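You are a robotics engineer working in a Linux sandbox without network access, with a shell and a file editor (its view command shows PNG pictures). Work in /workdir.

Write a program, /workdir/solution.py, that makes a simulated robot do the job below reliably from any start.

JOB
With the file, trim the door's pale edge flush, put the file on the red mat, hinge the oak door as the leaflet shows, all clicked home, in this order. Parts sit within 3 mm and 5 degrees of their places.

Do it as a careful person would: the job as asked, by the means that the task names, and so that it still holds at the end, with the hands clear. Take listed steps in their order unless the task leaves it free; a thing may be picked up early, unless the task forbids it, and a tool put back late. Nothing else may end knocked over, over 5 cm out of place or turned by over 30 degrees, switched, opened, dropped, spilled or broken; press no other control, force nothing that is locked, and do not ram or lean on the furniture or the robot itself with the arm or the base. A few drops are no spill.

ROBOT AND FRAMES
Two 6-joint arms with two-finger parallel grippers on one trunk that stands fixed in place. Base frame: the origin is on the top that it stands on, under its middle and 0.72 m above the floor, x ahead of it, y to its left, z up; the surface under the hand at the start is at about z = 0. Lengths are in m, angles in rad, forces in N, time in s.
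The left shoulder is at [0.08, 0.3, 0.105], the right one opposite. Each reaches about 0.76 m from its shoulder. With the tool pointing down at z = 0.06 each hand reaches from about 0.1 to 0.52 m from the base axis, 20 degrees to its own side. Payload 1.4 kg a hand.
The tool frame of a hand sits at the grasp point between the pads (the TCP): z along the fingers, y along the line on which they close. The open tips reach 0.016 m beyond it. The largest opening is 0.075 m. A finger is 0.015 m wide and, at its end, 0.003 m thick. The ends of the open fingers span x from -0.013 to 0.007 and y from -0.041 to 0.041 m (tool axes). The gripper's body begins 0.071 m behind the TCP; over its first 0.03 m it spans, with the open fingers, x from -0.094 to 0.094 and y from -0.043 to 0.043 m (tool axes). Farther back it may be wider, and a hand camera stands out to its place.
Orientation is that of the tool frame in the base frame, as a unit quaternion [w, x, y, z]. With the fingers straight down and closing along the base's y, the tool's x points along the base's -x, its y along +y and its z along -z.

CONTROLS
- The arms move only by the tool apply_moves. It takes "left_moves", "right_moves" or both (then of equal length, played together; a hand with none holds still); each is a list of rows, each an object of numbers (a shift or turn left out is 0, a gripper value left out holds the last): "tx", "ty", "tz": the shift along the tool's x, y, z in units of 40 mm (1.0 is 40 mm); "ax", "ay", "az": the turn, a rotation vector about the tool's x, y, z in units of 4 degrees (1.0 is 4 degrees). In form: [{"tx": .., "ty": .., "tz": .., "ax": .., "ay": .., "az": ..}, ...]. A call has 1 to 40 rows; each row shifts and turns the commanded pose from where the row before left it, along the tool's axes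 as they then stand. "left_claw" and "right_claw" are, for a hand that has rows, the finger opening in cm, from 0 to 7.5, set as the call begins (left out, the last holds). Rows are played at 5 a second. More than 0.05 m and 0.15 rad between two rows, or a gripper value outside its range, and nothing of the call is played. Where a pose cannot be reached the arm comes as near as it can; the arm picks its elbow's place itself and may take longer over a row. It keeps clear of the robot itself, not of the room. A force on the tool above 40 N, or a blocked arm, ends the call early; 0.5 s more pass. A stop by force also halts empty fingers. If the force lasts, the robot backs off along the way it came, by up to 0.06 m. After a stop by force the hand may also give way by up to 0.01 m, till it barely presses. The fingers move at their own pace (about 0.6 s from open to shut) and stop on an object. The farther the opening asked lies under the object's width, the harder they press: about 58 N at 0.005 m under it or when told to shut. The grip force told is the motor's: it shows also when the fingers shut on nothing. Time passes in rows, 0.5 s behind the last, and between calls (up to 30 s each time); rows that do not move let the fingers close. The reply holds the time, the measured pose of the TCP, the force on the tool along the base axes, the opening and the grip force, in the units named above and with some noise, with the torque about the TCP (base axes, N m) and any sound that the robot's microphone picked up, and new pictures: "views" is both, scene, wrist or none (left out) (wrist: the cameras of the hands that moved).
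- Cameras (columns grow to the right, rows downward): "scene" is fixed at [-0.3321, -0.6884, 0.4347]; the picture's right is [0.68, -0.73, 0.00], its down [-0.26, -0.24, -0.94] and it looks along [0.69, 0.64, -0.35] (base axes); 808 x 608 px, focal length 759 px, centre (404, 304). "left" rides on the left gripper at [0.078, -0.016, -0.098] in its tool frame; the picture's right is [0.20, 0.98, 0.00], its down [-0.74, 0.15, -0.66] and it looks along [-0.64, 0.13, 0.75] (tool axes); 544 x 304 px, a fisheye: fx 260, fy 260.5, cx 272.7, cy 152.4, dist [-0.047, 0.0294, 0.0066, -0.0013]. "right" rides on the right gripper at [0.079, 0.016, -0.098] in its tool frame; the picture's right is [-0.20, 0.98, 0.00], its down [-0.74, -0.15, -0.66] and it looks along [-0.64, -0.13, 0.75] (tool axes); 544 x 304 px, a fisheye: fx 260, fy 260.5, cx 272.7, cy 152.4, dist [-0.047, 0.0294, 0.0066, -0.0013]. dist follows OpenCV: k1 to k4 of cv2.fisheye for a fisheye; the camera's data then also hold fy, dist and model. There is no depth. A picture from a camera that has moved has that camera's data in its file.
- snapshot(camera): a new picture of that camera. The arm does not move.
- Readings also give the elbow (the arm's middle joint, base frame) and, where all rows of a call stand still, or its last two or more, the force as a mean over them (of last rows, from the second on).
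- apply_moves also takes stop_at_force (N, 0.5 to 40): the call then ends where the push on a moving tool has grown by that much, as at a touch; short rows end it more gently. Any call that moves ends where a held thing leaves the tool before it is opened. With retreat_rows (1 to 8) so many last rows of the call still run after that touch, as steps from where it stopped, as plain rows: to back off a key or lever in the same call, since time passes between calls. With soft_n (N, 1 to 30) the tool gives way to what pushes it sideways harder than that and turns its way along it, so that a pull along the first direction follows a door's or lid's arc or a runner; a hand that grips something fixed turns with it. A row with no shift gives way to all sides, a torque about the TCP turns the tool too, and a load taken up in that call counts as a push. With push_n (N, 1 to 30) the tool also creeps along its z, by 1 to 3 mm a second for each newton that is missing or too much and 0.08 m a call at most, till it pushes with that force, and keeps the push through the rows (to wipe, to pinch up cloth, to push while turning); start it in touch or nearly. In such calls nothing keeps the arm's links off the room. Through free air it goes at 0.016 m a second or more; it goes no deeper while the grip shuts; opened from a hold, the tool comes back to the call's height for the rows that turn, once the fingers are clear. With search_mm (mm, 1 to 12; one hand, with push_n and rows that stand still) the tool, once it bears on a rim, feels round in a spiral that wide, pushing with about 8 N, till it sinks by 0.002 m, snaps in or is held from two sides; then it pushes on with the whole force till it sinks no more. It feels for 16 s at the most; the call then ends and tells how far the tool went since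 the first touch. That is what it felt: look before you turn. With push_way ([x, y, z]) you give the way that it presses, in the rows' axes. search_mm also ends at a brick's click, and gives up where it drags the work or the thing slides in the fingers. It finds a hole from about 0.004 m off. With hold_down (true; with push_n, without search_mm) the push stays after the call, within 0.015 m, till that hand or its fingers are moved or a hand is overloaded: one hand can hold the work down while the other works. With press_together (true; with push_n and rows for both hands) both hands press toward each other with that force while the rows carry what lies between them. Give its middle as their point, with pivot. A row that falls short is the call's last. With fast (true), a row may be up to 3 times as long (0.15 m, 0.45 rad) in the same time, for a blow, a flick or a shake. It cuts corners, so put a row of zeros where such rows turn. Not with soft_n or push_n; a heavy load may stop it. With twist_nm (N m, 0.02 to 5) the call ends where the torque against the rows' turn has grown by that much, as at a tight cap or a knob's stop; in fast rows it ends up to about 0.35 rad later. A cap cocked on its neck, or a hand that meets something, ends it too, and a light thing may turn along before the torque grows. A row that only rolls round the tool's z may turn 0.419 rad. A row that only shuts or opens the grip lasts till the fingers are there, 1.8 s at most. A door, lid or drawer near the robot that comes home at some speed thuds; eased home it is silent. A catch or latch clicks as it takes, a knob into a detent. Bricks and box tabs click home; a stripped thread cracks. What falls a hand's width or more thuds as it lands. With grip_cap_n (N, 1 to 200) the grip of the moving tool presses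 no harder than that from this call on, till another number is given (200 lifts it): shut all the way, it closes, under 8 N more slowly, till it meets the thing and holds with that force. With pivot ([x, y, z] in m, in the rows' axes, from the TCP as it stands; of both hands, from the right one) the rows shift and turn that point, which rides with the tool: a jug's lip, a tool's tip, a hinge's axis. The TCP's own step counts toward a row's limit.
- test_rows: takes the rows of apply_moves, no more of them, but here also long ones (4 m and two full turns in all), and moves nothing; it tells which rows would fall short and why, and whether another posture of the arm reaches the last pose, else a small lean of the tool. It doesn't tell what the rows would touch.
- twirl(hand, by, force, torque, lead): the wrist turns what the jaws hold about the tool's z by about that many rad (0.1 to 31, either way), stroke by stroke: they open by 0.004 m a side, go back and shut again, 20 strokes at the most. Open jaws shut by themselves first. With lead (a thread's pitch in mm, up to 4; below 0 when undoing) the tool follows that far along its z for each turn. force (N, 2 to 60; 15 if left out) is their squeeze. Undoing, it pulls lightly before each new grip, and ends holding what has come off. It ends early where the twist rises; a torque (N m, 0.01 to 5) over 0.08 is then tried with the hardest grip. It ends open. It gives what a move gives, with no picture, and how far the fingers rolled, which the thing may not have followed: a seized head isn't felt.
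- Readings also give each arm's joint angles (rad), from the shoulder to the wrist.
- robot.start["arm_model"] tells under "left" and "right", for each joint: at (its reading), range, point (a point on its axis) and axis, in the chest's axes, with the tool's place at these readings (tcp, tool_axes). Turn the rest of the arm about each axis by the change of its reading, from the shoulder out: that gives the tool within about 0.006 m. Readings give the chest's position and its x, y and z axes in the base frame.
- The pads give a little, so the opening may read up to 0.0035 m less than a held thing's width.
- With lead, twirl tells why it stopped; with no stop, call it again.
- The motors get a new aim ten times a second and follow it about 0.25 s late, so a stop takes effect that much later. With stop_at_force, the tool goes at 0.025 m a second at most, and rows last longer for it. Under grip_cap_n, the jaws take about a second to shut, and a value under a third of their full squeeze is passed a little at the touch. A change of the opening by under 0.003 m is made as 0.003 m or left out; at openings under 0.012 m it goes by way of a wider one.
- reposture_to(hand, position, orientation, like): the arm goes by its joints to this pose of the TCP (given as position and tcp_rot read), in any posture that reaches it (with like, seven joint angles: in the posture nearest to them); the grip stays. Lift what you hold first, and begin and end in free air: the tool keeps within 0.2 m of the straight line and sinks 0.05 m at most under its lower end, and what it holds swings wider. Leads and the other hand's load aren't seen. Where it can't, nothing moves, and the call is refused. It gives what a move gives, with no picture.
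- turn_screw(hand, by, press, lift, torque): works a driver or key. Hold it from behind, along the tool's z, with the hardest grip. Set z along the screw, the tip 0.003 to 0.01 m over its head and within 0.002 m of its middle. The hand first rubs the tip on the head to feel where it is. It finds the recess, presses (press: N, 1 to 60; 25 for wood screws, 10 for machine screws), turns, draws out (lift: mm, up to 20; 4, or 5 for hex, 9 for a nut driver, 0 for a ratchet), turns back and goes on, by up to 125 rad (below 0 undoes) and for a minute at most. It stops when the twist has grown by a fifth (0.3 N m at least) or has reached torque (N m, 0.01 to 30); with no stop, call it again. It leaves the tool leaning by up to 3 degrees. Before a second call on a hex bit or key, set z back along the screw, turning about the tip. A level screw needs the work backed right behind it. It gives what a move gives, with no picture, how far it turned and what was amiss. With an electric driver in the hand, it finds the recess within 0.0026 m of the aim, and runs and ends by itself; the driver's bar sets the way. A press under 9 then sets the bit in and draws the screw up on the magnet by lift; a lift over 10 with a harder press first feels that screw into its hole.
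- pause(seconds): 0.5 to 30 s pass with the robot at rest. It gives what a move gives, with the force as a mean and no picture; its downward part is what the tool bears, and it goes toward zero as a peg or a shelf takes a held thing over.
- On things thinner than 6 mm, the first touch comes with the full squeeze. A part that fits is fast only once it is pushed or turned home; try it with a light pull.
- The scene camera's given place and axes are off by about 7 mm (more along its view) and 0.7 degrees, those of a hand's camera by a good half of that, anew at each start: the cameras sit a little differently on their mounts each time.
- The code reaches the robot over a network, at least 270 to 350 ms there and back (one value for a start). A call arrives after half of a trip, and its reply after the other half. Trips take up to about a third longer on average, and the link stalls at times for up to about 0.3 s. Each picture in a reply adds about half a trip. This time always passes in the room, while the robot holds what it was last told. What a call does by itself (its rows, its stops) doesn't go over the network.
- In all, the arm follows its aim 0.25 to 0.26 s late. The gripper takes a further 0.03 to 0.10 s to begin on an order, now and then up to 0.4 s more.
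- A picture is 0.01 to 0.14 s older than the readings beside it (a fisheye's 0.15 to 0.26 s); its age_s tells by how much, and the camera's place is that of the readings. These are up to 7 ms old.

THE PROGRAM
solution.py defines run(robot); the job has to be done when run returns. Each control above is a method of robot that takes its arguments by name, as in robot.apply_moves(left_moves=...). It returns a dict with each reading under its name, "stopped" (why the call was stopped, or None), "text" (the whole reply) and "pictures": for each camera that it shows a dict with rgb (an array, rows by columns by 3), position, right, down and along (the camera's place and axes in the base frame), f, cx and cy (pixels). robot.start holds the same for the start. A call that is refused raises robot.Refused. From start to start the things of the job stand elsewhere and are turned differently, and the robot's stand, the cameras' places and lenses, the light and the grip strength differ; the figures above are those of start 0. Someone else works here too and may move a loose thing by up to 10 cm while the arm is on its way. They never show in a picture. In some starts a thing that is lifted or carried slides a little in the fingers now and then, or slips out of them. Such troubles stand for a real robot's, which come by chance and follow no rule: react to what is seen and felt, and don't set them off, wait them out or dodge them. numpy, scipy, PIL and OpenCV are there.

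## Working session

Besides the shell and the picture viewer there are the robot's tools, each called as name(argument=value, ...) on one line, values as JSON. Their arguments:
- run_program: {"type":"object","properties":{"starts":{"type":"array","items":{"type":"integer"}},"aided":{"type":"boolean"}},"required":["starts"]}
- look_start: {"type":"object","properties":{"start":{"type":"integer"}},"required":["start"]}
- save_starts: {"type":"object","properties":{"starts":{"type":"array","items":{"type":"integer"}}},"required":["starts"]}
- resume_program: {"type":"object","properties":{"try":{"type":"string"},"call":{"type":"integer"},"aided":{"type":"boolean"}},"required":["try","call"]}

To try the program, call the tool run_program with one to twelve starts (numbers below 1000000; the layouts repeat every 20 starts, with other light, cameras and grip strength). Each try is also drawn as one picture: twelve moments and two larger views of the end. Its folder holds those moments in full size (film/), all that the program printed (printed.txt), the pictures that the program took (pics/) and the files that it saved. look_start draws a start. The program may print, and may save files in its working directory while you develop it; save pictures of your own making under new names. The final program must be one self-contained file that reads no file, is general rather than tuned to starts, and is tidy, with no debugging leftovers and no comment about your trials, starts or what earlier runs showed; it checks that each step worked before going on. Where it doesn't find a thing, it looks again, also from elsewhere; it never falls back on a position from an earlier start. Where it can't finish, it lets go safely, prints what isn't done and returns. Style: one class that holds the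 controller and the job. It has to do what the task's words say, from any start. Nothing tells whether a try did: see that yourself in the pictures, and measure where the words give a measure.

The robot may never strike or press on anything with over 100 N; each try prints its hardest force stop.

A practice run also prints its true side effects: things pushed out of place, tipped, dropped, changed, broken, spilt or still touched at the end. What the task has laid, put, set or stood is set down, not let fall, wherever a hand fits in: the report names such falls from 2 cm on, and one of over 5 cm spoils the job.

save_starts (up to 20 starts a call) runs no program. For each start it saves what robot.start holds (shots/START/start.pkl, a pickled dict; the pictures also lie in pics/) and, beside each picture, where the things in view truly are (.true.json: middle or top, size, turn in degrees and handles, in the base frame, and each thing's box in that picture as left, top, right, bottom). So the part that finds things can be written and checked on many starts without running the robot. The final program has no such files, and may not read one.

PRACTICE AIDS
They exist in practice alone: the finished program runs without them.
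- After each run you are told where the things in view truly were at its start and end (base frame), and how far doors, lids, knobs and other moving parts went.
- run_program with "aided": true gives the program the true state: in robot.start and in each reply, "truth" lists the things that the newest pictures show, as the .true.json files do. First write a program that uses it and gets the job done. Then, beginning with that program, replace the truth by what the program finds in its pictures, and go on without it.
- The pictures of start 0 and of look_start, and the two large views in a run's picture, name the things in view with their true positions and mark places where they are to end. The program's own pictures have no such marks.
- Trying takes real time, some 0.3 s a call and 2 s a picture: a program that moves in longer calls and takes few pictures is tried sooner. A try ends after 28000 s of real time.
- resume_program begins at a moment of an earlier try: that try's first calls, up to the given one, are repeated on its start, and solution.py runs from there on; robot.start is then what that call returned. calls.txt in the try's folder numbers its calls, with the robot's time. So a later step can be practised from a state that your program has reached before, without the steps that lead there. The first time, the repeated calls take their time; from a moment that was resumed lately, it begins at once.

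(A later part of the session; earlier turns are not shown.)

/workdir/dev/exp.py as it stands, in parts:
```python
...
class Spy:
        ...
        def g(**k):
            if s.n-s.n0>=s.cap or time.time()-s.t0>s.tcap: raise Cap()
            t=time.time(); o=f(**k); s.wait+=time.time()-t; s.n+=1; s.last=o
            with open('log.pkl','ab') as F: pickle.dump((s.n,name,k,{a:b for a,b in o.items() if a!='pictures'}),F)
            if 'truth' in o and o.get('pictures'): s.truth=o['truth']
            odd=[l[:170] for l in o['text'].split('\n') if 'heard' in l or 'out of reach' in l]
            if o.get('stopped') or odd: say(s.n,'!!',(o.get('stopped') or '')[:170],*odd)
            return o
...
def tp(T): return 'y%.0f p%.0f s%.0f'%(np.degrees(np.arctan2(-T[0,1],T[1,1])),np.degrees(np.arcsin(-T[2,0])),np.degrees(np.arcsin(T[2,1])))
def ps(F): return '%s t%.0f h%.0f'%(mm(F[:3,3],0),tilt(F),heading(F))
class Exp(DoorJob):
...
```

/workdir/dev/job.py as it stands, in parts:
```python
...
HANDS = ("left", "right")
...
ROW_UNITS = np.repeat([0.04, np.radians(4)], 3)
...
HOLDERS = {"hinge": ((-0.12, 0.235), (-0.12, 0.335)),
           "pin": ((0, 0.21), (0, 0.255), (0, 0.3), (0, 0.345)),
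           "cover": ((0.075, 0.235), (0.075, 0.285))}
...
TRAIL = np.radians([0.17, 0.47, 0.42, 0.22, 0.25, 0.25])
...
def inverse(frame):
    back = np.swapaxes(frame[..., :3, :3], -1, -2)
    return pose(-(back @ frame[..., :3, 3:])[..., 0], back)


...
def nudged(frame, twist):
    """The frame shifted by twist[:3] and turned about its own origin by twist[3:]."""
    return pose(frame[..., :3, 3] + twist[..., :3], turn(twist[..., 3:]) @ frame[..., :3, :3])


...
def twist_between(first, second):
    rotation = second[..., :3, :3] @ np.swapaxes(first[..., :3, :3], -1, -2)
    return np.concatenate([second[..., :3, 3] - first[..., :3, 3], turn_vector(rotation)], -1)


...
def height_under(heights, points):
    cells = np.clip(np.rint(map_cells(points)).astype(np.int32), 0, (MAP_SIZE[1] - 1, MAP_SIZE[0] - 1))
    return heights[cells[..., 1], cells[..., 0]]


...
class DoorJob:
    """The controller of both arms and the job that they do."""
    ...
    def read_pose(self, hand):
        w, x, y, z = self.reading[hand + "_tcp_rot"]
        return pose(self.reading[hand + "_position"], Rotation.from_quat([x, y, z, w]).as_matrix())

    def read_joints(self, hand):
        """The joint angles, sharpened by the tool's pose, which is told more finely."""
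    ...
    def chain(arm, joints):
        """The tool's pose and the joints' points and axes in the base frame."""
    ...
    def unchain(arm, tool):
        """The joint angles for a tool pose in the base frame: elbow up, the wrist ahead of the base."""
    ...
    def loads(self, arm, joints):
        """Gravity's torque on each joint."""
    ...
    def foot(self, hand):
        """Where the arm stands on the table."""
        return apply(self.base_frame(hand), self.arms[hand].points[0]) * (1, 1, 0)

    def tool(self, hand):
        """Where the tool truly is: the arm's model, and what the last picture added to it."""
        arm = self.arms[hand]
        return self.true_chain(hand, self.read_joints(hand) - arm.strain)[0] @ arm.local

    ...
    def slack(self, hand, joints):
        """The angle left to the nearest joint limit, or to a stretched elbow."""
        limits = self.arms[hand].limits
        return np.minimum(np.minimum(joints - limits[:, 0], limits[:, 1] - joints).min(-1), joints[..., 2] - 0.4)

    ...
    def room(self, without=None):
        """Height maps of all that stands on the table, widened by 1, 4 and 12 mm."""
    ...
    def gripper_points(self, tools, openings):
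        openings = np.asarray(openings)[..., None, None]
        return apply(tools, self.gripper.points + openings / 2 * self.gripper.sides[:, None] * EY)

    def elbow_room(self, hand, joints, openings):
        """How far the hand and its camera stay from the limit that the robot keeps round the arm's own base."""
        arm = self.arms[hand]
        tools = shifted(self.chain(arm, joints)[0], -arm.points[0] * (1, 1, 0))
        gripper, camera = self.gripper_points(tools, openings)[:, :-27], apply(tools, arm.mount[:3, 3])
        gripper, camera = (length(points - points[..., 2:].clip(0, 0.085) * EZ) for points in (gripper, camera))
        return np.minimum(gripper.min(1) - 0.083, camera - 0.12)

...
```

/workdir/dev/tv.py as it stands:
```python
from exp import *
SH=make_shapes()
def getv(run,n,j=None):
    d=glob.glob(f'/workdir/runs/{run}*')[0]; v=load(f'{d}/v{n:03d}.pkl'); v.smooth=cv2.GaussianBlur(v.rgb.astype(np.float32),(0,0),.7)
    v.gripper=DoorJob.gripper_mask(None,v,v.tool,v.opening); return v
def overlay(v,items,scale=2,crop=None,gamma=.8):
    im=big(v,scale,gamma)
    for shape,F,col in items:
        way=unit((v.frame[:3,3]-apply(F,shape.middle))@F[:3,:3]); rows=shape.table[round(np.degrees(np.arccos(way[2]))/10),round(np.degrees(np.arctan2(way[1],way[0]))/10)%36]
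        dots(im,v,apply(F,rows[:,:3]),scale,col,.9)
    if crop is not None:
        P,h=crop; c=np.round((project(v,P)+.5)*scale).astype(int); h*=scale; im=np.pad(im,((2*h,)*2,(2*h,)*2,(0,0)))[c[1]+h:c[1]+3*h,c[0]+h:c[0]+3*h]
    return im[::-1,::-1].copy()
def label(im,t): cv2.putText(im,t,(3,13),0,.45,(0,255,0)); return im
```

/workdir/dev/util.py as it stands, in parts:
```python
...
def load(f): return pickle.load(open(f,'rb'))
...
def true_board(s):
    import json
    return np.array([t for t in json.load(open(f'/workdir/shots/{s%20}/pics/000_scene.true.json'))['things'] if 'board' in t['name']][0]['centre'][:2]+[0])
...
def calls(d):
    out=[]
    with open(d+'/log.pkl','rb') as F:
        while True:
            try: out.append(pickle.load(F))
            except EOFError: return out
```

```bash
cd /workdir/dev; cat > t51.py <<'E'
from util import *
import sys
run,hand,a,b=sys.argv[1],sys.argv[2],int(sys.argv[3]),int(sys.argv[4])
d='/workdir/runs/'+run; L=calls(d); ck=load(d+'/ck_trim.pkl'); arms=ck['arms']; st=ck['robot'][1]
j=DoorJob.__new__(DoorJob); j.arms=arms; j.reading=st
cmd={h:j.read_pose(h) for h in HANDS}; sides={h:np.zeros(6) for h in HANDS}; t0=0
for n,name,k,o in L:
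    j.reading=o
    for h in HANDS:
        if h+'_moves' not in k: continue
        qs=[j.unchain(arms[h],cmd[h])]
        for r in k[h+'_moves']:
            t=np.array([r.get(a,0) for a in ("tx","ty","tz","ax","ay","az")])*ROW_UNITS; cmd[h]=cmd[h]@nudged(np.eye(4),t); qs.append(j.unchain(arms[h],cmd[h]))
        if o['stopped']: cmd[h]=j.read_pose(h)
        q=j.read_joints(h); qs=np.array(qs); side=sides[h]
        for x in np.diff(qs,axis=0): sh=np.clip(x/TRAIL/2,-1,1); side=np.clip(side+2*sh,-1,1)
        sides[h]=side
        T=j.chain(arms[h],q+side*TRAIL)[0]
        if h==hand and a<=n<=b: print(n,len(qs)-1,'dt %.1f'%(o['time']-t0),k.get('views','')[:1],'w%.0f'%(o[h+'_grip_width']*1e3),'cmd-q',np.round(twist_between(T,cmd[h])*[1e3,1e3,1e3,57.3,57.3,57.3],1).tolist(),o[h+'_force'],(o['stopped'] or '')[:30])
    t0=o['time']
E
OMP_NUM_THREADS=1 python t51.py 028_start26 right 1 162 | cut -c1-130 | awk 'NR<60 || NR>112'
```

```text
1 7 dt 3.5 w w75 cmd-q [0.6, -0.4, -0.6, 0.0, 0.1, -0.2] [0.8, -0.4, 0.2] 
2 10 dt 3.5 w w75 cmd-q [2.0, -0.9, 0.2, -0.1, -0.0, -0.1] [-0.7, -0.6, -0.9] 
3 12 dt 3.7 w w75 cmd-q [0.1, 0.6, 0.6, -0.0, -0.0, -0.1] [1.1, 0.7, 0.1] 
4 19 dt 5.0 w w75 cmd-q [-1.4, -0.4, -0.2, -0.2, -0.1, 0.1] [-0.2, -0.7, -0.5] 
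5 10 dt 3.0 w w75 cmd-q [-0.5, -0.2, 0.3, 0.2, -0.2, 0.3] [0.8, 0.0, 0.0] 
6 16 dt 4.4 n w75 cmd-q [-0.5, 0.4, -0.5, 0.2, -0.1, -0.1] [-0.2, 0.6, -0.6] 
14 30 dt 7.0 w w75 cmd-q [0.9, 1.9, 0.9, 0.4, 0.2, -0.2] [-0.3, -1.4, -0.1] 
15 31 dt 7.6 n w75 cmd-q [-0.3, -1.2, -0.4, 0.0, 0.1, 0.1] [-0.3, -0.6, 1.0] 
36 14 dt 3.8 w w75 cmd-q [0.3, -0.0, -1.4, 0.1, 0.0, -0.1] [0.5, -1.2, -0.1] 
37 12 dt 4.0 w w75 cmd-q [-0.3, -0.6, -0.7, -0.0, 0.1, -0.1] [-0.3, -0.2, -0.8] 
38 27 dt 6.7 w w75 cmd-q [-0.1, 0.5, -0.4, 0.4, 0.3, 0.2] [0.6, 0.7, 0.5] 
39 13 dt 4.7 w w50 cmd-q [-0.2, -0.6, 0.5, -0.2, -0.3, -0.1] [-0.3, -0.4, 0.1] 
40 4 dt 2.1 n w50 cmd-q [0.8, -0.6, 0.1, 0.0, -0.2, -0.2] [-0.6, 0.7, 0.3] 
41 1 dt 1.0 n w50 cmd-q [1.1, -0.7, -0.2, -0.1, -0.4, -0.0] [0.2, 1.0, 2.4] 
42 5 dt 2.1 n w22 cmd-q [-0.5, -0.1, -0.3, -0.1, 0.1, 0.1] [-0.2, 1.0, 3.1] 
43 5 dt 1.8 n w22 cmd-q [3.2, -0.4, 3.8, -0.1, -1.1, 0.1] [-0.4, -0.3, -2.7] 
44 19 dt 4.9 w w22 cmd-q [3.9, 4.4, 4.3, 1.3, -1.1, -0.0] [0.2, -0.3, -1.4] 
45 3 dt 1.9 w w22 cmd-q [3.8, 5.0, 6.2, 1.3, -1.3, 0.2] [-0.2, -0.7, -2.0] 
46 4 dt 2.0 n w22 cmd-q [2.1, 2.7, -0.1, 1.0, -0.5, 0.2] [-0.6, -1.3, 2.5] 
47 40 dt 8.9 n w22 cmd-q [-7.8, -4.9, -7.4, -1.0, 1.9, 0.4] [0.2, -2.7, 3.5] 
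48 7 dt 2.3 n w22 cmd-q [-18.9, -26.8, -16.5, -6.7, 4.8, -0.0] [1.3, 1.3, 5.7] 
49 40 dt 8.9 n w22 cmd-q [-7.7, -3.5, -6.9, -1.0, 2.5, 0.6] [-0.9, -2.2, 4.3] 
50 8 dt 2.4 n w22 cmd-q [-18.0, -27.9, -16.6, -6.9, 5.0, -0.0] [0.4, 2.2, 5.7] 
51 40 dt 8.9 n w22 cmd-q [-8.0, -4.1, -7.0, -1.2, 2.6, 0.3] [-0.6, -2.8, 5.5] 
52 8 dt 2.4 n w22 cmd-q [-18.3, -28.0, -16.5, -6.7, 5.0, 0.0] [-1.0, 2.1, 8.2] 
53 40 dt 8.9 n w22 cmd-q [-8.8, -4.6, -6.9, -1.4, 2.5, 0.5] [-0.1, -2.0, 5.9] 
54 8 dt 2.5 n w22 cmd-q [-18.6, -28.9, -16.4, -7.0, 5.1, -0.0] [-0.5, 2.4, 6.3] 
55 6 dt 2.0 n w22 cmd-q [3.2, -0.6, 4.5, 0.1, -0.6, -0.0] [0.0, -0.2, -2.8] 
56 10 dt 3.0 w w22 cmd-q [4.2, 3.8, 7.6, 1.7, -0.9, -0.0] [1.1, -0.5, -2.3] 
57 3 dt 1.9 w w22 cmd-q [4.3, 4.2, 8.6, 1.6, -0.9, -0.0] [-0.1, 0.6, -3.3] 
58 4 dt 2.0 n w22 cmd-q [2.0, 1.1, 0.2, 0.7, -0.1, 0.1] [-0.1, -1.8, 5.7] 
59 40 dt 8.9 n w22 cmd-q [-4.3, -5.7, -6.8, -1.5, 1.2, 0.1] [-1.0, -3.6, 3.4] 
60 7 dt 2.2 n w22 cmd-q [-15.8, -32.2, -17.5, -7.9, 4.5, -0.5] [-0.1, 1.7, 7.3] 
61 40 dt 8.9 n w22 cmd-q [7.5, 5.3, 0.5, 1.2, -1.5, -0.5] [-2.2, -3.6, 5.5] 
62 8 dt 2.4 n w22 cmd-q [-3.2, -26.3, -11.5, -6.5, 1.2, -1.2] [-1.2, 2.5, 5.7] 
63 40 dt 9.0 n w22 cmd-q [7.6, 5.4, 0.6, 1.2, -1.4, -0.7] [-1.6, -2.6, 3.2] 
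64 8 dt 2.5 n w22 cmd-q [-2.8, -26.5, -11.1, -6.3, 1.3, -1.2] [-2.0, 2.3, 4.7] 
65 40 dt 8.9 n w22 cmd-q [8.9, 7.6, 1.3, 1.6, -1.2, -0.5] [-2.1, -4.4, 4.9] 
66 8 dt 2.4 n w22 cmd-q [-2.3, -26.2, -10.8, -6.6, 1.3, -1.2] [-0.3, 2.8, 6.9] 
67 5 dt 1.9 n w22 cmd-q [4.5, 0.2, 6.7, -0.0, -0.6, 0.1] [-0.8, -0.3, -2.9] 
68 7 dt 2.3 w w22 cmd-q [5.4, 3.4, 8.8, 1.2, -0.7, 0.2] [0.3, 1.4, -2.0] 
69 4 dt 1.9 w w22 cmd-q [2.8, 1.1, 6.5, 0.6, -0.2, 0.4] [-0.5, -0.3, -2.1] 
70 3 dt 1.8 w w22 cmd-q [3.5, 0.8, 7.8, 1.0, -0.3, 0.1] [-0.5, -0.2, -3.4] 
71 19 dt 5.0 w w22 cmd-q [3.7, 0.1, 5.7, -0.1, -0.5, 0.2] [-0.5, -0.6, -2.0] 
72 3 dt 1.7 w w22 cmd-q [5.1, -0.4, 7.5, -0.1, -0.8, 0.0] [-0.6, 0.1, -2.6] 
73 4 dt 1.9 n w22 cmd-q [2.8, -1.0, 5.0, -0.2, -0.1, -0.2] [1.0, 0.8, 1.4] 
74 4 dt 1.6 n w22 cmd-q [-6.1, -1.2, -3.3, -0.2, 1.9, -0.2] [0.7, 0.0, 7.4] 
75 3 dt 1.4 n w22 cmd-q [-2.1, -1.8, -2.5, -0.2, 0.8, -0.3] [-0.1, -0.3, 3.1] 
76 5 dt 2.1 n w38 cmd-q [-1.6, -2.0, -1.8, -0.3, 0.8, -0.2] [0.2, 0.7, 1.2] 
77 5 dt 1.8 n w38 cmd-q [3.0, -1.2, 4.2, -0.3, -0.0, -0.1] [-0.3, 0.5, -0.9] 
78 19 dt 4.8 w w74 cmd-q [4.0, -0.1, 3.9, -0.2, -0.2, -0.3] [0.0, -0.2, -0.1] 
79 26 dt 6.4 w w74 cmd-q [3.1, 0.1, 2.7, 0.4, 0.1, 0.2] [0.2, 0.0, 0.1] 
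80 13 dt 4.3 w w50 cmd-q [4.5, -0.5, 2.5, -0.1, -0.1, 0.2] [0.9, 0.1, 1.4] 
81 4 dt 1.9 n w49 cmd-q [3.7, 0.2, 0.9, 0.0, -0.5, 0.3] [-2.2, 0.3, 5.9] 
82 1 dt 1.1 n w50 cmd-q [3.1, -0.8, 0.6, 0.1, -0.1, -0.2] [-1.9, -0.2, 2.6] 
83 5 dt 2.0 n w22 cmd-q [1.4, -0.8, 0.2, -0.1, 0.3, -0.2] [-0.3, -0.2, 1.7] 
84 4 dt 1.7 n w22 cmd-q [6.8, -0.9, 7.5, -0.0, -1.5, -0.3] [0.2, 0.4, -2.0] 
85 21 dt 5.1 w w22 cmd-q [6.6, 5.6, 8.9, 1.6, -1.0, 0.0] [0.5, 0.2, -1.9] 
86 3 dt 1.7 w w22 cmd-q [5.6, 4.7, 9.2, 1.4, -1.1, -0.0] [-0.6, -1.3, -3.5] 
140 3 dt 1.7 n w22 cmd-q [-1.8, 9.1, 3.7, 1.0, -0.1, 0.3] [-0.7, -0.2, 0.8] 
141 40 dt 8.9 n w22 cmd-q [-8.6, 1.6, -12.4, -1.9, 2.3, 0.7] [-0.2, -3.1, 3.6] 
142 7 dt 2.2 n w22 cmd-q [-10.5, -27.2, -25.5, -8.7, 3.0, -0.1] [-0.6, 1.2, 7.4] 
143 40 dt 8.9 n w22 cmd-q [-6.5, 5.8, -12.3, -0.9, 1.3, 0.5] [-0.3, -4.3, 4.1] 
144 8 dt 2.5 n w22 cmd-q [-9.9, -27.2, -26.0, -8.9, 2.8, -0.1] [-0.4, 2.6, 7.8] 
145 40 dt 8.9 n w22 cmd-q [-6.9, 6.7, -12.3, -0.8, 1.4, 0.7] [-0.8, -2.7, 3.9] 
146 8 dt 2.4 n w22 cmd-q [-10.0, -26.7, -26.0, -8.6, 2.7, -0.0] [-0.1, 3.9, 7.9] 
147 40 dt 8.9 n w22 cmd-q [-6.8, 5.0, -12.2, -1.3, 1.5, 0.9] [-1.3, -4.2, 3.3] 
148 8 dt 2.4 n w22 cmd-q [-10.3, -26.7, -25.9, -8.5, 2.6, 0.1] [0.4, 1.7, 5.4] 
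149 6 dt 2.3 n w22 cmd-q [-2.0, 7.3, 8.9, 1.3, -0.8, 0.2] [0.7, 2.3, -2.1] 
150 22 dt 5.3 w w22 cmd-q [3.1, 7.6, 4.2, 0.2, -1.1, 0.7] [-0.2, 0.9, -2.2] 
151 3 dt 1.6 w w22 cmd-q [4.0, 6.5, 4.3, 0.2, -1.2, 0.7] [0.2, -0.1, -2.8] 
152 5 dt 2.1 n w22 cmd-q [2.2, 7.2, 2.2, -0.1, -0.6, 0.7] [1.3, -1.4, -0.5] 
153 4 dt 1.7 n w22 cmd-q [-8.9, 4.0, -4.4, -0.5, 2.1, 0.2] [0.2, 0.6, 3.3] 
154 3 dt 1.4 n w22 cmd-q [-2.6, 5.5, -2.9, -0.2, 0.9, 0.6] [0.5, 0.7, -1.0] 
155 5 dt 2.1 n w38 cmd-q [-2.7, 5.4, -2.9, -0.2, 0.9, 0.6] [0.2, 0.0, 0.5] 
156 6 dt 2.0 n w38 cmd-q [-0.1, 5.7, -0.1, -0.0, -0.1, 0.3] [-0.3, -0.4, -1.1] 
157 23 dt 5.6 w w74 cmd-q [-1.4, 5.9, 2.0, 0.0, -0.1, 0.4] [1.2, 0.5, 0.7] 
158 25 dt 6.1 n w74 cmd-q [1.6, 6.4, -0.9, 0.2, -0.2, 0.8] [0.3, -0.1, -0.9] 
161 15 dt 3.9 w w74 cmd-q [0.2, 4.9, -1.2, -0.4, 0.2, 0.4] [0.8, -0.2, 1.2] 
162 26 dt 6.3 w w74 cmd-q [-0.1, 5.6, -1.5, 0.4, 0.4, 0.8] [0.4, 0.2, 1.1] 
```

```bash
cd /workdir/dev; OMP_NUM_THREADS=1 python t51.py 028_start26 left 1 262 | cut -c1-130 | awk '$2>9 || $1>195 && $1<209'; python - <<'E'
from util import *
C={c[0]:c for c in calls('/workdir/runs/028_start26')}
print(C[48][3]['text']); print(C[48][2]['right_moves'][:2]); print(C[48][3].keys())
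E
```

```text
8 11 dt 3.5 w w75 cmd-q [0.3, -0.3, 0.0, -0.1, -0.2, 0.1] [0.6, -0.4, -0.3] 
9 19 dt 5.0 w w75 cmd-q [0.7, 0.7, 1.6, -0.2, -0.2, 0.1] [-0.9, 0.2, -1.0] 
10 11 dt 3.4 w w75 cmd-q [-0.2, 0.2, 1.0, -0.2, 0.1, 0.0] [0.5, 0.2, 0.0] 
11 22 dt 5.8 w w75 cmd-q [1.6, 0.2, 0.8, -0.2, -0.3, 0.1] [0.0, -0.4, -0.9] 
12 16 dt 4.5 w w75 cmd-q [-0.7, -0.7, 0.1, 0.2, 0.3, -0.1] [0.1, 0.1, 0.5] 
13 26 dt 6.6 n w75 cmd-q [-0.6, -0.8, 1.3, 0.1, -0.3, -0.1] [-0.5, -0.3, 0.0] 
17 13 dt 4.0 w w75 cmd-q [-0.2, 0.6, -0.2, 0.1, 0.0, 0.2] [-0.8, -0.4, -0.5] 
18 12 dt 3.7 w w75 cmd-q [1.3, 0.5, 0.8, 0.3, -0.6, -0.1] [0.7, 0.7, 0.4] 
19 15 dt 13.2 w w75 cmd-q [0.6, -0.2, 0.8, -0.1, -0.0, 0.3] [0.0, 0.1, 0.8] 
20 25 dt 6.4 w w75 cmd-q [-0.1, -0.3, 1.1, 0.1, -0.1, 0.1] [0.3, 0.1, 0.4] 
21 25 dt 6.9 w w75 cmd-q [0.7, -1.0, -0.1, -0.0, 0.0, 0.0] [0.9, 0.5, 0.7] 
22 25 dt 6.5 w w75 cmd-q [0.6, -0.1, 0.4, 0.1, -0.1, 0.2] [-0.6, -0.2, 0.3] 
23 26 dt 18.4 w w75 cmd-q [-0.3, 0.3, 0.2, -0.0, 0.1, 0.1] [0.5, -1.3, 0.4] 
24 26 dt 6.7 w w75 cmd-q [-0.2, 0.3, 0.2, 0.1, -0.1, -0.0] [0.2, -0.3, 0.9] 
25 26 dt 7.1 w w75 cmd-q [-1.6, 0.1, -0.4, -0.1, 0.2, 0.2] [0.8, -0.1, 0.1] 
26 26 dt 6.6 w w75 cmd-q [-0.5, -0.1, 0.2, -0.1, 0.1, -0.1] [-0.5, -0.7, 0.3] 
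27 26 dt 7.1 w w75 cmd-q [-0.3, -0.1, -0.0, -0.0, -0.1, 0.1] [0.1, 0.1, 0.4] 
28 26 dt 6.6 w w75 cmd-q [-0.8, 0.4, 1.6, -0.1, -0.2, 0.0] [0.4, 1.3, 0.1] 
29 26 dt 7.0 w w75 cmd-q [0.1, -0.9, 2.0, -0.1, -0.1, 0.2] [-0.4, -0.2, 0.3] 
30 26 dt 6.4 w w75 cmd-q [-0.1, -0.8, 1.1, 0.1, -0.3, 0.1] [0.4, 0.9, 1.2] 
31 26 dt 17.8 w w75 cmd-q [-0.4, -0.7, -0.4, 0.1, -0.0, 0.3] [-0.5, 0.6, 0.6] 
32 26 dt 6.6 w w75 cmd-q [1.0, -1.1, 1.8, -0.0, -0.3, 0.3] [-0.2, 0.8, -0.5] 
33 26 dt 6.9 w w75 cmd-q [0.8, -0.6, 2.4, -0.0, -0.5, 0.2] [-0.2, -0.2, 0.2] 
34 26 dt 6.6 w w75 cmd-q [1.2, -1.0, 2.1, -0.2, -0.2, 0.3] [-0.7, 0.7, 0.1] 
35 18 dt 5.4 n w75 cmd-q [-0.5, -1.0, 0.6, -0.0, -0.3, 0.1] [1.0, 0.8, 1.2] 
159 24 dt 5.7 w w75 cmd-q [1.0, -2.4, 1.1, -0.2, -0.2, -0.1] [0.6, 0.7, 0.3] 
160 24 dt 6.0 n w75 cmd-q [-1.3, -2.0, 1.5, -0.2, -0.3, 0.2] [0.3, -0.9, -0.2] 
164 11 dt 3.3 w w24 cmd-q [0.0, -1.3, 1.4, 0.1, -0.1, 0.2] [-0.5, 0.0, 0.3] 
169 19 dt 4.7 w w16 cmd-q [1.0, -0.2, -2.1, 0.2, 0.2, 0.2] [0.2, -0.4, 0.0] 
171 13 dt 3.5 w w16 cmd-q [5.6, -1.9, -2.6, -0.1, -0.9, 0.2] [-0.3, 0.9, 1.7] 
172 22 dt 5.5 w w16 cmd-q [2.1, -3.4, -12.8, 0.2, 0.5, 0.3] [-0.3, -0.1, 7.0] 
176 15 dt 3.9 w w75 cmd-q [0.5, -0.2, 2.4, -0.2, -0.4, 0.3] [0.6, -0.4, 0.7] 
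177 27 dt 6.7 w w75 cmd-q [0.7, -0.7, 3.5, 0.0, -0.4, 0.3] [-0.2, -0.9, 0.2] 
178 16 dt 4.6 w w24 cmd-q [1.7, -1.4, 5.6, -0.3, -0.8, 0.2] [1.0, -0.2, 0.1] 
185 16 dt 4.1 w w16 cmd-q [2.8, -1.5, 7.0, -0.7, -0.8, 0.2] [1.2, -1.1, -1.3] 
188 12 dt 3.3 w w16 cmd-q [-5.8, 6.0, -20.2, 2.7, 3.0, 0.4] [0.1, 0.4, 6.2] 
189 40 dt 9.0 n w16 cmd-q [-17.4, 1.5, -18.6, 2.1, 5.0, -0.9] [2.1, 0.0, 3.2] 
190 16 dt 4.1 w w16 cmd-q [-6.1, 6.3, -9.4, 2.5, 2.2, 0.2] [-0.3, 1.1, 2.3] 
191 22 dt 5.4 w w16 cmd-q [-9.8, 4.3, -19.5, 2.5, 3.5, 0.1] [-0.1, -1.9, 7.0] 
195 23 dt 5.6 w w24 cmd-q [0.0, -0.9, 1.5, -0.1, -0.6, 0.4] [0.1, -0.5, 0.0] 
196 4 dt 2.0 n w24 cmd-q [0.6, -1.0, 1.2, -0.1, -0.3, 0.2] [0.8, -0.3, 0.9] 
197 1 dt 1.0 n w24 cmd-q [0.8, -1.4, 1.2, -0.0, -0.5, 0.1] [0.3, 0.3, 0.1] 
198 5 dt 2.0 n w16 cmd-q [0.6, -0.6, 1.1, 0.0, -0.2, 0.2] [0.1, 0.1, 0.6] 
199 4 dt 1.7 n w16 cmd-q [-0.3, -1.1, 1.3, 0.1, -0.0, 0.1] [-0.8, 0.0, -1.9] 
200 19 dt 4.7 w w16 cmd-q [0.9, -2.1, 1.0, -0.0, -0.0, 0.3] [0.3, 0.2, -0.1] 
201 2 dt 1.5 n w16 cmd-q [0.2, -2.2, -0.4, 0.2, -0.1, -0.0] [2.4, 0.3, 3.5] 
202 13 dt 3.4 w w16 cmd-q [10.5, -2.8, -12.1, 0.7, -1.5, 0.3] [-1.2, 0.6, 6.9] 
203 11 dt 3.3 n w16 cmd-q [0.5, -2.2, 3.0, -0.2, -0.3, 0.1] [-1.1, 0.9, -0.2] 
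204 5 dt 1.9 w w16 cmd-q [1.6, -1.3, 3.5, -0.3, -0.5, 0.3] [0.1, -0.7, -0.1] 
205 2 dt 1.5 n w16 cmd-q [0.6, -1.4, 0.9, -0.0, -0.2, 0.2] [3.2, -1.2, 1.2] 
206 13 dt 3.5 w w16 cmd-q [6.7, 0.0, -10.8, 1.2, -0.8, 0.4] [0.8, 0.4, 6.5] 
207 22 dt 5.4 w w16 cmd-q [0.4, 0.1, -12.2, 1.2, 0.9, 0.4] [0.3, 1.1, 5.1] 
208 3 dt 1.6 n w16 cmd-q [-1.7, -0.9, -4.1, 0.6, 0.6, 0.3] [0.4, -0.2, 1.1] 
211 18 dt 5.1 w w24 cmd-q [-0.1, -1.7, 1.7, -0.2, 0.0, 0.3] [0.7, -0.2, 0.3] 
217 22 dt 5.4 w w11 cmd-q [2.7, -0.9, 6.6, -0.5, -0.6, 0.2] [1.7, -0.3, 0.1] 
220 12 dt 3.2 w w11 cmd-q [-8.8, 9.5, -16.6, 3.6, 3.3, 0.1] [0.7, -1.3, 5.6] 
221 22 dt 5.5 w w11 cmd-q [-9.5, 9.6, -21.0, 4.0, 3.4, 0.3] [-0.9, 1.5, 6.3] 
226 20 dt 5.3 w w22 cmd-q [0.4, 0.1, 1.3, 0.1, 0.1, 0.4] [-0.1, -0.2, 0.9] 
231 20 dt 4.8 w w11 cmd-q [3.1, 0.7, 3.8, -0.1, -0.7, 0.1] [0.5, -0.8, -0.6] 
233 13 dt 3.5 w w11 cmd-q [-3.7, 6.1, -11.4, 2.3, 1.9, 0.4] [1.3, -2.0, 6.9] 
234 22 dt 5.5 w w11 cmd-q [-1.4, 5.4, -16.4, 2.3, 1.7, 0.3] [-0.8, 0.6, 6.1] 
239 17 dt 4.8 w w22 cmd-q [-1.6, -1.5, 2.1, -0.1, 0.2, 0.2] [0.4, 0.0, 0.3] 
244 15 dt 3.9 w w11 cmd-q [1.4, 1.7, 1.2, 0.3, -0.2, 0.3] [0.8, -1.2, 0.8] 
245 20 dt 5.3 w w11 cmd-q [0.9, -0.6, 3.0, -0.3, -0.2, 0.4] [0.4, -0.3, -0.3] 
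251 24 dt 5.8 w w75 cmd-q [1.5, 0.7, 6.8, -0.3, -1.0, 0.3] [1.3, -0.1, 0.7] 
252 27 dt 6.6 w w75 cmd-q [1.0, -0.0, 3.5, 0.0, -0.5, 0.1] [0.6, -1.2, -0.5] 
253 30 dt 7.6 w w75 cmd-q [-0.3, 0.3, 2.9, -0.1, -0.3, 0.2] [1.2, -0.2, 0.3] 
254 19 dt 5.1 w w75 cmd-q [0.5, 0.0, 1.6, 0.3, -0.4, 0.3] [-0.3, -0.7, -0.2] 
255 16 dt 4.6 w w75 cmd-q [0.4, 0.3, 1.5, 0.2, -0.3, 0.4] [-1.0, 0.1, -1.0] 
256 28 dt 16.0 w w75 cmd-q [1.8, 0.2, 5.3, -0.5, -0.8, 0.2] [1.0, -1.2, 1.0] 
257 28 dt 6.9 w w75 cmd-q [1.6, -0.1, 6.0, -0.4, -0.9, 0.2] [1.5, -2.8, 1.3] 
time: 267.9
left_position: [0.2675, 0.4217, 0.1794]
left_tcp_rot: [0.047, -0.182, 0.982, 0.009]
left_force: [1.0, 0.9, 0.0]
left_ft_torque: [0.03, -0.02, 0.0]
left_grip_width: 0.075
left_gripper_force: 0.1
left_joint angles: [-0.513, -0.021, 0.0, 1.616, 1.45, 1.557, -0.147]
left_elbow: [0.073, 0.3069, 0.3691]
right_position: [0.1993, -0.1251, 0.0576]
right_tcp_rot: [0.205, -0.209, 0.955, 0.056]
right_force: [1.3, 1.3, 5.7]
right_ft_torque: [0.01, -0.18, 0.01]
right_grip_width: 0.0225
right_gripper_force: 50.7
right_joint angles: [0.949, -0.38, 0.0, 2.409, 0.726, 1.761, 0.482]
right_elbow: [0.015, -0.363, 0.35]
right joints allow a turn about the tool's z of: [1.571, -2.793]
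chest position: [-0.0, -0.0001, 0.1049]
chest axes: [[1.0, 0.0, 0.0], [0.0, 1.0, 0.0], [0.0, 0.0, 1.0]]
[{'tx': 0.11121, 'ty': -0.15386, 'tz': 0.0049, 'ax': 0.36211, 'ay': 0.21944, 'az': -0.0754}, {'tx': 0.31003, 'ty': -0.43178, 'tz': -0.01998, 'ax': 1.01249, 'ay': 0.63042, 'az': -0.25219}]
dict_keys(['stopped', 'text', 'time', 'left_position', 'left_tcp_rot', 'left_force', 'left_ft_torque', 'left_grip_width', 'left_gripper_force', 'left_joint angles', 'left_elbow', 'right_position', 'right_tcp_rot', 'right_force', 'right_ft_torque', 'right_grip_width', 'right_gripper_force', 'right_joint angles', 'right_elbow', "right joints allow a turn about the tool's z of", 'chest position', 'chest axes', 'truth'])
```

```bash
cd /workdir/dev; cat > t52.py <<'E'
from util import *
import sys
def series(run,hand,mode):
    d='/workdir/runs/'+run; L=calls(d); ck=load(d+'/ck_trim.pkl'); arms=ck['arms']; st=ck['robot'][1]
    j=DoorJob.__new__(DoorJob); j.arms=arms; j.reading=st; h=hand
    cmd=j.read_pose(h); side=np.zeros(6); out=[]
    for n,name,k,o in L:
        j.reading=o
        if h+'_moves' not in k: continue
        qs=[j.unchain(arms[h],cmd)]
        for r in k[h+'_moves']:
            t=np.array([r.get(a,0) for a in ("tx","ty","tz","ax","ay","az")])
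            cmd=cmd@nudged(np.eye(4),mode(t)*ROW_UNITS); qs.append(j.unchain(arms[h],cmd))
        if o['stopped']: cmd=j.read_pose(h)
        q=j.read_joints(h); qs=np.array(qs)
        for x in np.diff(qs,axis=0): sh=np.clip(x/TRAIL/2,-1,1); side=np.clip(side+2*sh,-1,1)
        if len(qs)>10 and o[h+'_grip_width']>.04: out.append(np.r_[n,twist_between(j.chain(arms[h],q+side*TRAIL)[0],cmd)*[1e3,1e3,1e3,57.3,57.3,57.3]])
    return np.array(out)
for run,hand in (('028_start26','right'),('028_start30','right'),('028_start26','left'),('027_start26','left'),('027_start26','right')):
    for name,mode in (('exact',lambda t:t),('3',lambda t:t.round(3)),('2',lambda t:t.round(2))):
        S=series(run,hand,mode); print(run,hand,name,len(S),[ (int(p[-1,0]),p[:,1:].mean(0).round(1).tolist()) for p in np.array_split(S,4)[2:]])
E
OMP_NUM_THREADS=1 python t52.py
```

```text
028_start26 right exact 19 [(157, [2.0, 0.9, 2.3, -0.0, -0.1, 0.1]), (163, [0.5, 5.5, -1.0, 0.1, 0.1, 0.6])]
028_start26 right 3 19 [(157, [2.6, 0.9, 4.0, 0.1, -0.1, 0.2]), (163, [0.6, 5.1, 2.3, 0.0, 0.1, 0.6])]
028_start26 right 2 19 [(157, [-2.6, -3.6, -0.7, -0.8, -0.8, -0.3]), (163, [24.4, 13.5, 33.2, -5.2, -1.1, 1.5])]
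028_start30 right exact 14 [(140, [-0.3, -0.4, -0.8, -0.1, 0.6, 0.4]), (145, [0.2, 0.9, -0.8, 0.2, 1.1, 0.4])]
028_start30 right 3 14 [(140, [1.5, -0.2, 0.6, -0.4, 0.8, 0.6]), (145, [3.5, 1.4, 2.3, -0.4, 1.3, 0.8])]
028_start30 right 2 14 [(140, [22.6, -17.6, -29.6, 1.5, 0.8, -1.2]), (145, [29.1, -23.8, -47.8, 2.4, 1.2, -1.9])]
028_start26 left exact 36 [(160, [0.2, -1.2, 1.3, -0.1, -0.2, 0.2]), (257, [0.8, 0.1, 3.7, -0.1, -0.6, 0.3])]
028_start26 left 3 36 [(160, [0.2, -0.9, 1.2, -0.1, -0.2, 0.1]), (257, [0.5, 0.3, 3.6, -0.1, -0.6, 0.2])]
028_start26 left 2 36 [(160, [3.1, -6.5, 5.9, 0.3, -0.6, -0.8]), (257, [4.4, -7.7, 7.7, 0.2, -0.8, -0.7])]
027_start26 left exact 65 [(451, [-29.4, 17.1, -22.9, -1.9, -3.4, 17.1]), (521, [1.1, -1.1, -0.0, 0.0, -0.1, -0.3])]
027_start26 left 3 65 [(451, [-29.5, 17.8, -23.3, -2.0, -3.4, 17.1]), (521, [1.0, -1.5, -0.2, -0.0, -0.1, -0.3])]
027_start26 left 2 65 [(451, [-37.6, 8.0, -17.0, -2.0, -3.4, 17.7]), (521, [2.1, 1.7, 5.9, 0.2, 0.2, -0.5])]
027_start26 right exact 34 [(197, [-0.8, -2.4, -1.2, -0.1, -0.1, 0.5]), (232, [3.8, -3.4, -2.9, 0.2, -0.1, 0.7])]
027_start26 right 3 34 [(197, [1.4, -3.0, -0.4, -0.1, 0.0, 0.3]), (232, [6.0, -3.2, -2.3, 0.1, 0.0, 0.6])]
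027_start26 right 2 34 [(197, [0.6, -7.6, 32.4, -4.2, -1.4, -2.1]), (232, [6.1, -7.2, 51.0, -4.9, -2.4, -2.0])]
```

```bash
cd /workdir/dev; cat > t53.py <<'E'
from util import *
import sys,glob,os
R=[]
for d in sorted(glob.glob('/workdir/runs/022*'))+sorted(glob.glob('/workdir/runs/028*'))+['/workdir/runs/027_start26','/workdir/runs/027_start27']:
    f=d+'/ck_trim.pkl' if os.path.exists(d+'/ck_trim.pkl') else d+'/ck_cal.pkl'
    L=calls(d); ck=load(f); arms=ck['arms']; st=ck['robot'][1]
    j=DoorJob.__new__(DoorJob); j.arms=arms; h='left'; j.reading=st
    cmd=j.read_pose(h); side=np.zeros(6); q0=j.read_joints(h)
    for n,name,k,o in L:
        j.reading=o
        if h+'_moves' not in k: continue
        if o['stopped'] or 'short by' in o['text'] or n>260: break
        qs=[j.unchain(arms[h],cmd)]
        for r in k[h+'_moves']:
            t=np.array([r.get(a,0) for a in ("tx","ty","tz","ax","ay","az")])
            cmd=cmd@nudged(np.eye(4),t*ROW_UNITS); qs.append(j.unchain(arms[h],cmd))
        q=j.read_joints(h); qs=np.array(qs)
        for x in np.diff(qs,axis=0): side=np.clip(side+x/TRAIL,-1,1)
        if len(qs)>10 and o[h+'_grip_width']>.02: R.append(np.r_[side,np.degrees(qs[-1]-q),j.loads(arms[h],q),n])
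R=np.array(R); print(len(R))
for i in range(6):
    s,e,l=R[:,i],R[:,6+i],R[:,12+i]; m=abs(s)>.99
    A=np.c_[s,s*abs(l),l,1+0*s][m]; x=np.linalg.lstsq(A,e[m],rcond=None)[0]; A0=A[:,:1]; x0=np.linalg.lstsq(A0,e[m],rcond=None)[0]
    print(i,m.sum(),'load %.1f..%.1f'%(l.min(),l.max()),np.round(x,3).tolist(),'sd %.2f'%np.std(A@x-e[m]),'plain',x0,'sd %.2f'%np.std(A0@x0-e[m]))
    if i in(1,2):
        for sg in(1,-1):
            mm=s*sg>.99; o=np.argsort(l[mm]); print('   side',sg,[(round(l[mm][p].mean(),1),round(e[mm][p].mean(),2),round(e[mm][p].std(),2)) for p in np.array_split(o,5)])
E
OMP_NUM_THREADS=1 python t53.py | sed 's/np.float64//g'
```

```text
383
0 341 load -0.0..-0.0 [0.749, 0.0, 0.0, -20.727] sd 40.72 plain [1.9] sd 40.73
1 355 load -2.9..11.1 [1.428, 0.404, 1.225, -11.928] sd 20.47 plain [1.61] sd 20.92
   side 1 [((1.2), (-10.16), (22.5)), ((3.3), (-7.16), (16.0)), ((4.3), (-0.18), (12.49)), ((5.8), (2.24), (7.03)), ((8.8), (1.06), (4.17))]
   side -1 [((0.2), (-10.07), (22.63)), ((1.8), (-7.17), (24.3)), ((2.9), (-24.54), (44.35)), ((4.3), (-6.02), (24.43)), ((6.8), (-6.25), (21.01))]
2 373 load -4.3..5.6 [27.259, -5.262, 13.934, -69.827] sd 19.65 plain [-0.91] sd 59.91
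   side 1 [((-3.7), (-113.2), (28.18)), ((0.6), (-48.69), (56.84)), ((4.9), (0.23), (0.29)), ((5.1), (0.33), (0.23)), ((5.2), (0.25), (0.23))]
   side -1 [((-4.0), (-124.65), (25.03)), ((-3.5), (-131.21), (25.33)), ((1.0), (-66.16), (66.29)), ((5.1), (-0.61), (0.39)), ((5.4), (-0.36), (0.51))]
3 369 load -1.0..0.9 [6.661, 18.022, 42.502, 11.744] sd 59.13 plain [5.83] sd 62.34
4 336 load -0.1..0.3 [-10.411, 129.87, -311.549, -19.417] sd 29.72 plain [-13.37] sd 36.60
5 312 load -0.0..0.0 [-1.663, 1320069.281, -19812924.278, -0.277] sd 81.90 plain [-1.03] sd 83.52
```

```bash
cd /workdir/dev; sed -i "s/L=calls(d); ck=load(f); arms=ck\['arms'\]; st=ck\['robot'\]\[1\]/L=calls(d); ck=load(f); st=ck['robot'][1]; arms=DoorJob(Record(start=st)).arms/" t53.py; OMP_NUM_THREADS=1 python t53.py | sed 's/np.float64//g'
```

```text
383
0 340 load -0.0..-0.0 [0.156, 0.0, 0.0, -0.024] sd 0.19 plain [0.16] sd 0.19
1 369 load 0.6..11.1 [0.333, 0.027, -0.046, 0.252] sd 0.27 plain [0.46] sd 0.29
   side 1 [((3.4), (0.62), (0.36)), ((4.6), (0.42), (0.27)), ((5.5), (0.44), (0.22)), ((7.0), (0.45), (0.24)), ((9.0), (0.44), (0.25))]
   side -1 [((2.1), (-0.24), (0.21)), ((3.8), (-0.47), (0.27)), ((4.6), (-0.28), (0.29)), ((5.4), (-0.5), (0.18)), ((7.7), (-0.65), (0.27))]
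2 382 load 3.7..5.6 [0.765, -0.078, 0.035, -0.248] sd 0.30 plain [0.35] sd 0.30
   side 1 [((4.6), (0.35), (0.19)), ((5.1), (0.24), (0.31)), ((5.1), (0.31), (0.22)), ((5.1), (0.33), (0.3)), ((5.3), (0.28), (0.23))]
   side -1 [((4.7), (-0.45), (0.24)), ((5.1), (-0.56), (0.29)), ((5.1), (-0.48), (0.31)), ((5.2), (-0.34), (0.44)), ((5.4), (-0.34), (0.49))]
3 377 load -0.5..0.8 [0.376, -0.324, 0.242, -0.081] sd 0.29 plain [0.27] sd 0.30
4 339 load -0.1..0.2 [0.238, 3.38, 1.987, 0.001] sd 0.16 plain [0.27] sd 0.16
5 324 load -0.0..0.0 [0.259, 28660.001, 36807.356, -0.037] sd 0.25 plain [0.27] sd 0.25
```

```bash
cd /workdir/dev; cat > t54.py <<'E'
from exp import *
d='/workdir/runs/028_start29'
C={c[0]:c for c in calls(d)}
j=Exp(Record(start=C[11][3],Refused=Exception),resume=d+'/ck_trim.pkl')
for n in (9,10,11,12): print(n,C[n][1],[k for k in C[n][2]],C[n][3]['left_position'],C[n][3]['left_joint angles'],C[n][3]['stopped'])
h='left'; q=j.read_joints(h); T=j.tool(h); print(ps(T),tp(T),'slack',j.slack(h,q),'elbow',j.elbow_room(h,q[None],.075),j.arms[h].limits.tolist(),[a.parked for a in j.arms.values()])
hs=j.room(); P=j.gripper_points(T[None],.075)[0]
for H in hs: g=P[:,2]-height_under(H,P); i=g.argmin(); print(mm(g[i]),mm(P[i],0),mm(j.gripper.points[i],0))
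print(mm(j.foot(h)),mm(inverse(j.board)[:3,3]))
E
OMP_NUM_THREADS=1 python t54.py
```

```text
9 apply_moves ['left_moves', 'views'] [0.2877, 0.0853, 0.1244] [0.794, 0.023, 0.0, 1.794, 1.107, 1.876, 1.134] None
10 apply_moves ['left_moves', 'views'] [0.2411, 0.2258, 0.1283] [0.314, -0.192, 0.0, 1.977, 1.295, 1.571, 0.34] None
11 apply_moves ['left_moves', 'views', 'left_claw'] [0.1224, -0.0, 0.1118] [1.319, -0.068, 0.0, 1.951, 0.894, 1.337, -0.606] None
12 apply_moves ['right_moves', 'views'] [0.1216, 0.0007, 0.1106] [1.321, -0.068, 0.0, 1.955, 0.894, 1.337, -0.606] None
[-184, 39, 105] t159 h67 y-113 p21 s-0 slack 0.6420506423107721 elbow [0.1] [[-2.58309, 3.01942], [-1.53589, 2.05949], [0.03491, 3.05433], [-1.53589, 1.53589], [0.03491, 3.10669], [-2.05949, 2.05949]] [False, True]
-335.1 [-257, 32, 165] [-54, -27, -43]
-335.1 [-257, 32, 165] [-54, -27, -43]
-335.1 [-257, 32, 165] [-54, -27, -43]
[-241.3, 320.5, 0.0] [-315.7, 13.3, -0.0]
```

```bash
cd /workdir/dev; grep -l "show(" t*.py; cat t23.py | head -30; python - <<'E'
import json
for s in range(20):
    T=json.load(open(f'/workdir/shots/{s}/pics/000_scene.true.json'))['things']
    if s==4: print(T[:20][-1]); print([t['name'] for t in T])
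E
```

```text
t22.py
t29.py
from ds import *
from exp import ps
import time
for d in RUNS:
    j=offline(int(d[-3:])%20); V=[view(d,n) for n in dataset(d)[2][:2]]
    for v in V: v.smooth=cv2.GaussianBlur(v.rgb.astype(np.float32),(0,0),.7)
    t=time.time(); out=[]
    for vs in (V,V[:1],V[1:],[view(d,n) for n in dataset(d)[0][:3]]):
        for v in vs: v.smooth=cv2.GaussianBlur(v.rgb.astype(np.float32),(0,0),.7)
        F,sh=j.fit_file(vs); out.append('%s %.2f'%(F is not None and ps(F),sh))
    print(d[-3:],' | '.join(out),'%.1f'%(time.time()-t))
{'name': 'door job board', 'centre': [0.369, 0.03, 0.021], 'size': [0.86, 0.35, 0.041], 'yaw': -90.0, 'tilt': 0, 'foot_top_z': [0.0, 0.041], 'box': [133, 138, 515, 533]}
['file', 'small oak door', 'red mat', 'cup hinge', 'cup hinge', 'expanding pin', 'expanding pin', 'arm cover', 'expanding pin', 'arm cover', 'press leaflet', 'hinge leaflet', 'door job board']
```

```bash
cd /workdir/dev; cat t29.py; ls /workdir/shots/4 /workdir/shots/4/pics; python - <<'E'
import json,glob
from util import *
for s in range(20):
    seen={}
    for f in glob.glob(f'/workdir/shots/{s}/pics/*.true.json'):
        for t in json.load(open(f))['things']:
            if t['name'].split()[-1] in('hinge','pin','cover'): seen[tuple(t['centre'])]=t
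    b=true_board(s); out=[]
    for c,t in seen.items():
        p=(np.array(c)-b)*1e3; n=t['name'].split()[-1]
        if min(np.hypot(p[0]-x*1e3-(25.5 if n=='hinge' else 0),p[1]-y*1e3) for x,y in HOLDERS[n])>3: out.append((n,p.round().astype(int).tolist(),t['tilt'],t['yaw']))
    print(s,b[:2],len(seen),out)
E
```

```text
from tv import *
ys=np.arange(-0.144, 0.145, 0.002)
def show(run,n):
    v=getv(run,n); r,seen=ridge_heights(v,ys); d=length(np.stack(np.broadcast_arrays(EDGE_X,ys,DOOR_TOP),1)-v.frame[:3,3]); seen&=d<.3
    if seen.sum()>20: print(run[-7:],n,'d%.2f'%d[seen].min(),' '.join('%2d'%(x*100) if s else ' .' for x,s in zip(r[::4],seen[::4])))
for run,ns in (('012_start46',(19,20)),('012_start26',(19,20)),('023_start26',(9,10,45,46,47,48,49,52))):
    for n in ns:
        try: show(run,n)
        except Exception as e: print(run,n,e)
for s in (100,105,110,113,116,119):
    for n in range(1,13): 
        try: show(f'022_start{s}',n)
        except Exception as e: pass
/workdir/shots/4:
pics
start.pkl

/workdir/shots/4/pics:
000_left.json
000_left.png
000_left.true.json
000_right.json
000_right.png
000_right.true.json
000_scene.json
000_scene.png
000_scene.true.json
0 [ 0.32 -0.02] 8 [('pin', [-26, 463, 11], 180, -4.0), ('pin', [-86, 497, 6], 91, 176.0)]
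1 [ 0.32 -0.02] 8 [('pin', [-186, 249, 11], 0, -127.0)]
2 [0.37 0.08] 8 [('pin', [0, 443, 11], 0, -108.0), ('pin', [-186, 390, 11], 0, 4.0)]
3 [ 0.32 -0.02] 8 [('pin', [34, 485, 6], 91, 162.0)]
4 [0.37 0.03] 7 [('pin', [-110, 478, 6], 91, 177.0), ('pin', [-188, 440, 11], 0, -90.0)]
5 [0.37 0.08] 8 [('hinge', [-177, 362, 20], 19, -135.0), ('pin', [-224, 156, 6], 91, -98.0), ('pin', [-79, 443, 11], 0, 70.0)]
6 [0.37 0.03] 8 []
7 [0.32 0.08] 8 [('hinge', [-175, 357, 16], 1, -76.0)]
8 [ 0.37 -0.07] 8 [('pin', [-226, 156, 6], 91, -105.0), ('pin', [-66, 440, 11], 0, 162.0)]
9 [ 0.32 -0.02] 8 [('pin', [-187, 223, 11], 0, -113.0), ('pin', [28, 440, 11], 0, -37.0)]
10 [0.37 0.13] 8 [('hinge', [-44, 425, 20], 23, -159.0), ('pin', [-185, -64, 11], 0, 33.0), ('cover', [-189, 250, 11], 31, -89.0), ('pin', [-191, 218, 6], 91, 83.0), ('pin', [-112, 346, 17], 0, 138.0), ('cover', [-191, 311, 11], 29, 84.0)]
11 [ 0.37 -0.07] 8 [('pin', [-230, 297, 6], 91, -86.0)]
12 [ 0.37 -0.02] 8 [('hinge', [-9, 434, 20], 18, 130.0), ('pin', [-128, 336, 17], 0, 24.0), ('pin', [-104, 440, 11], 0, -96.0)]
13 [ 0.37 -0.02] 8 [('pin', [-178, 224, 17], 4, 166.0), ('pin', [2, 488, 6], 91, -8.0), ('pin', [-60, 440, 11], 0, 6.0)]
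14 [ 0.37 -0.07] 8 [('pin', [-209, 182, 11], 180, 82.0), ('cover', [-193, 255, 9], 90, 6.0), ('pin', [39, 441, 6], 91, -171.0), ('pin', [-95, 439, 11], 0, 45.0)]
15 [0.37 0.03] 7 [('pin', [-64, 488, 6], 91, -164.0)]
16 [0.37 0.03] 8 [('pin', [-182, 377, 11], 0, -59.0), ('cover', [6, 450, 9], 90, -91.0), ('pin', [-41, 433, 17], 4, -35.0), ('cover', [-192, 303, 9], 90, -158.0)]
17 [ 0.37 -0.07] 8 [('pin', [-224, 209, 6], 91, 106.0), ('cover', [-186, 308, 6], 41, 0.0), ('cover', [-52, 446, 6], 41, 106.0)]
18 [ 0.37 -0.02] 8 [('pin', [-14, 446, 6], 91, 177.0)]
19 [ 0.37 -0.07] 8 [('pin', [-78, 439, 11], 0, -46.0), ('cover', [-197, 193, 6], 41, 159.0), ('pin', [-186, 347, 11], 0, 21.0), ('pin', [-47, 492, 6], 91, -169.0)]
```

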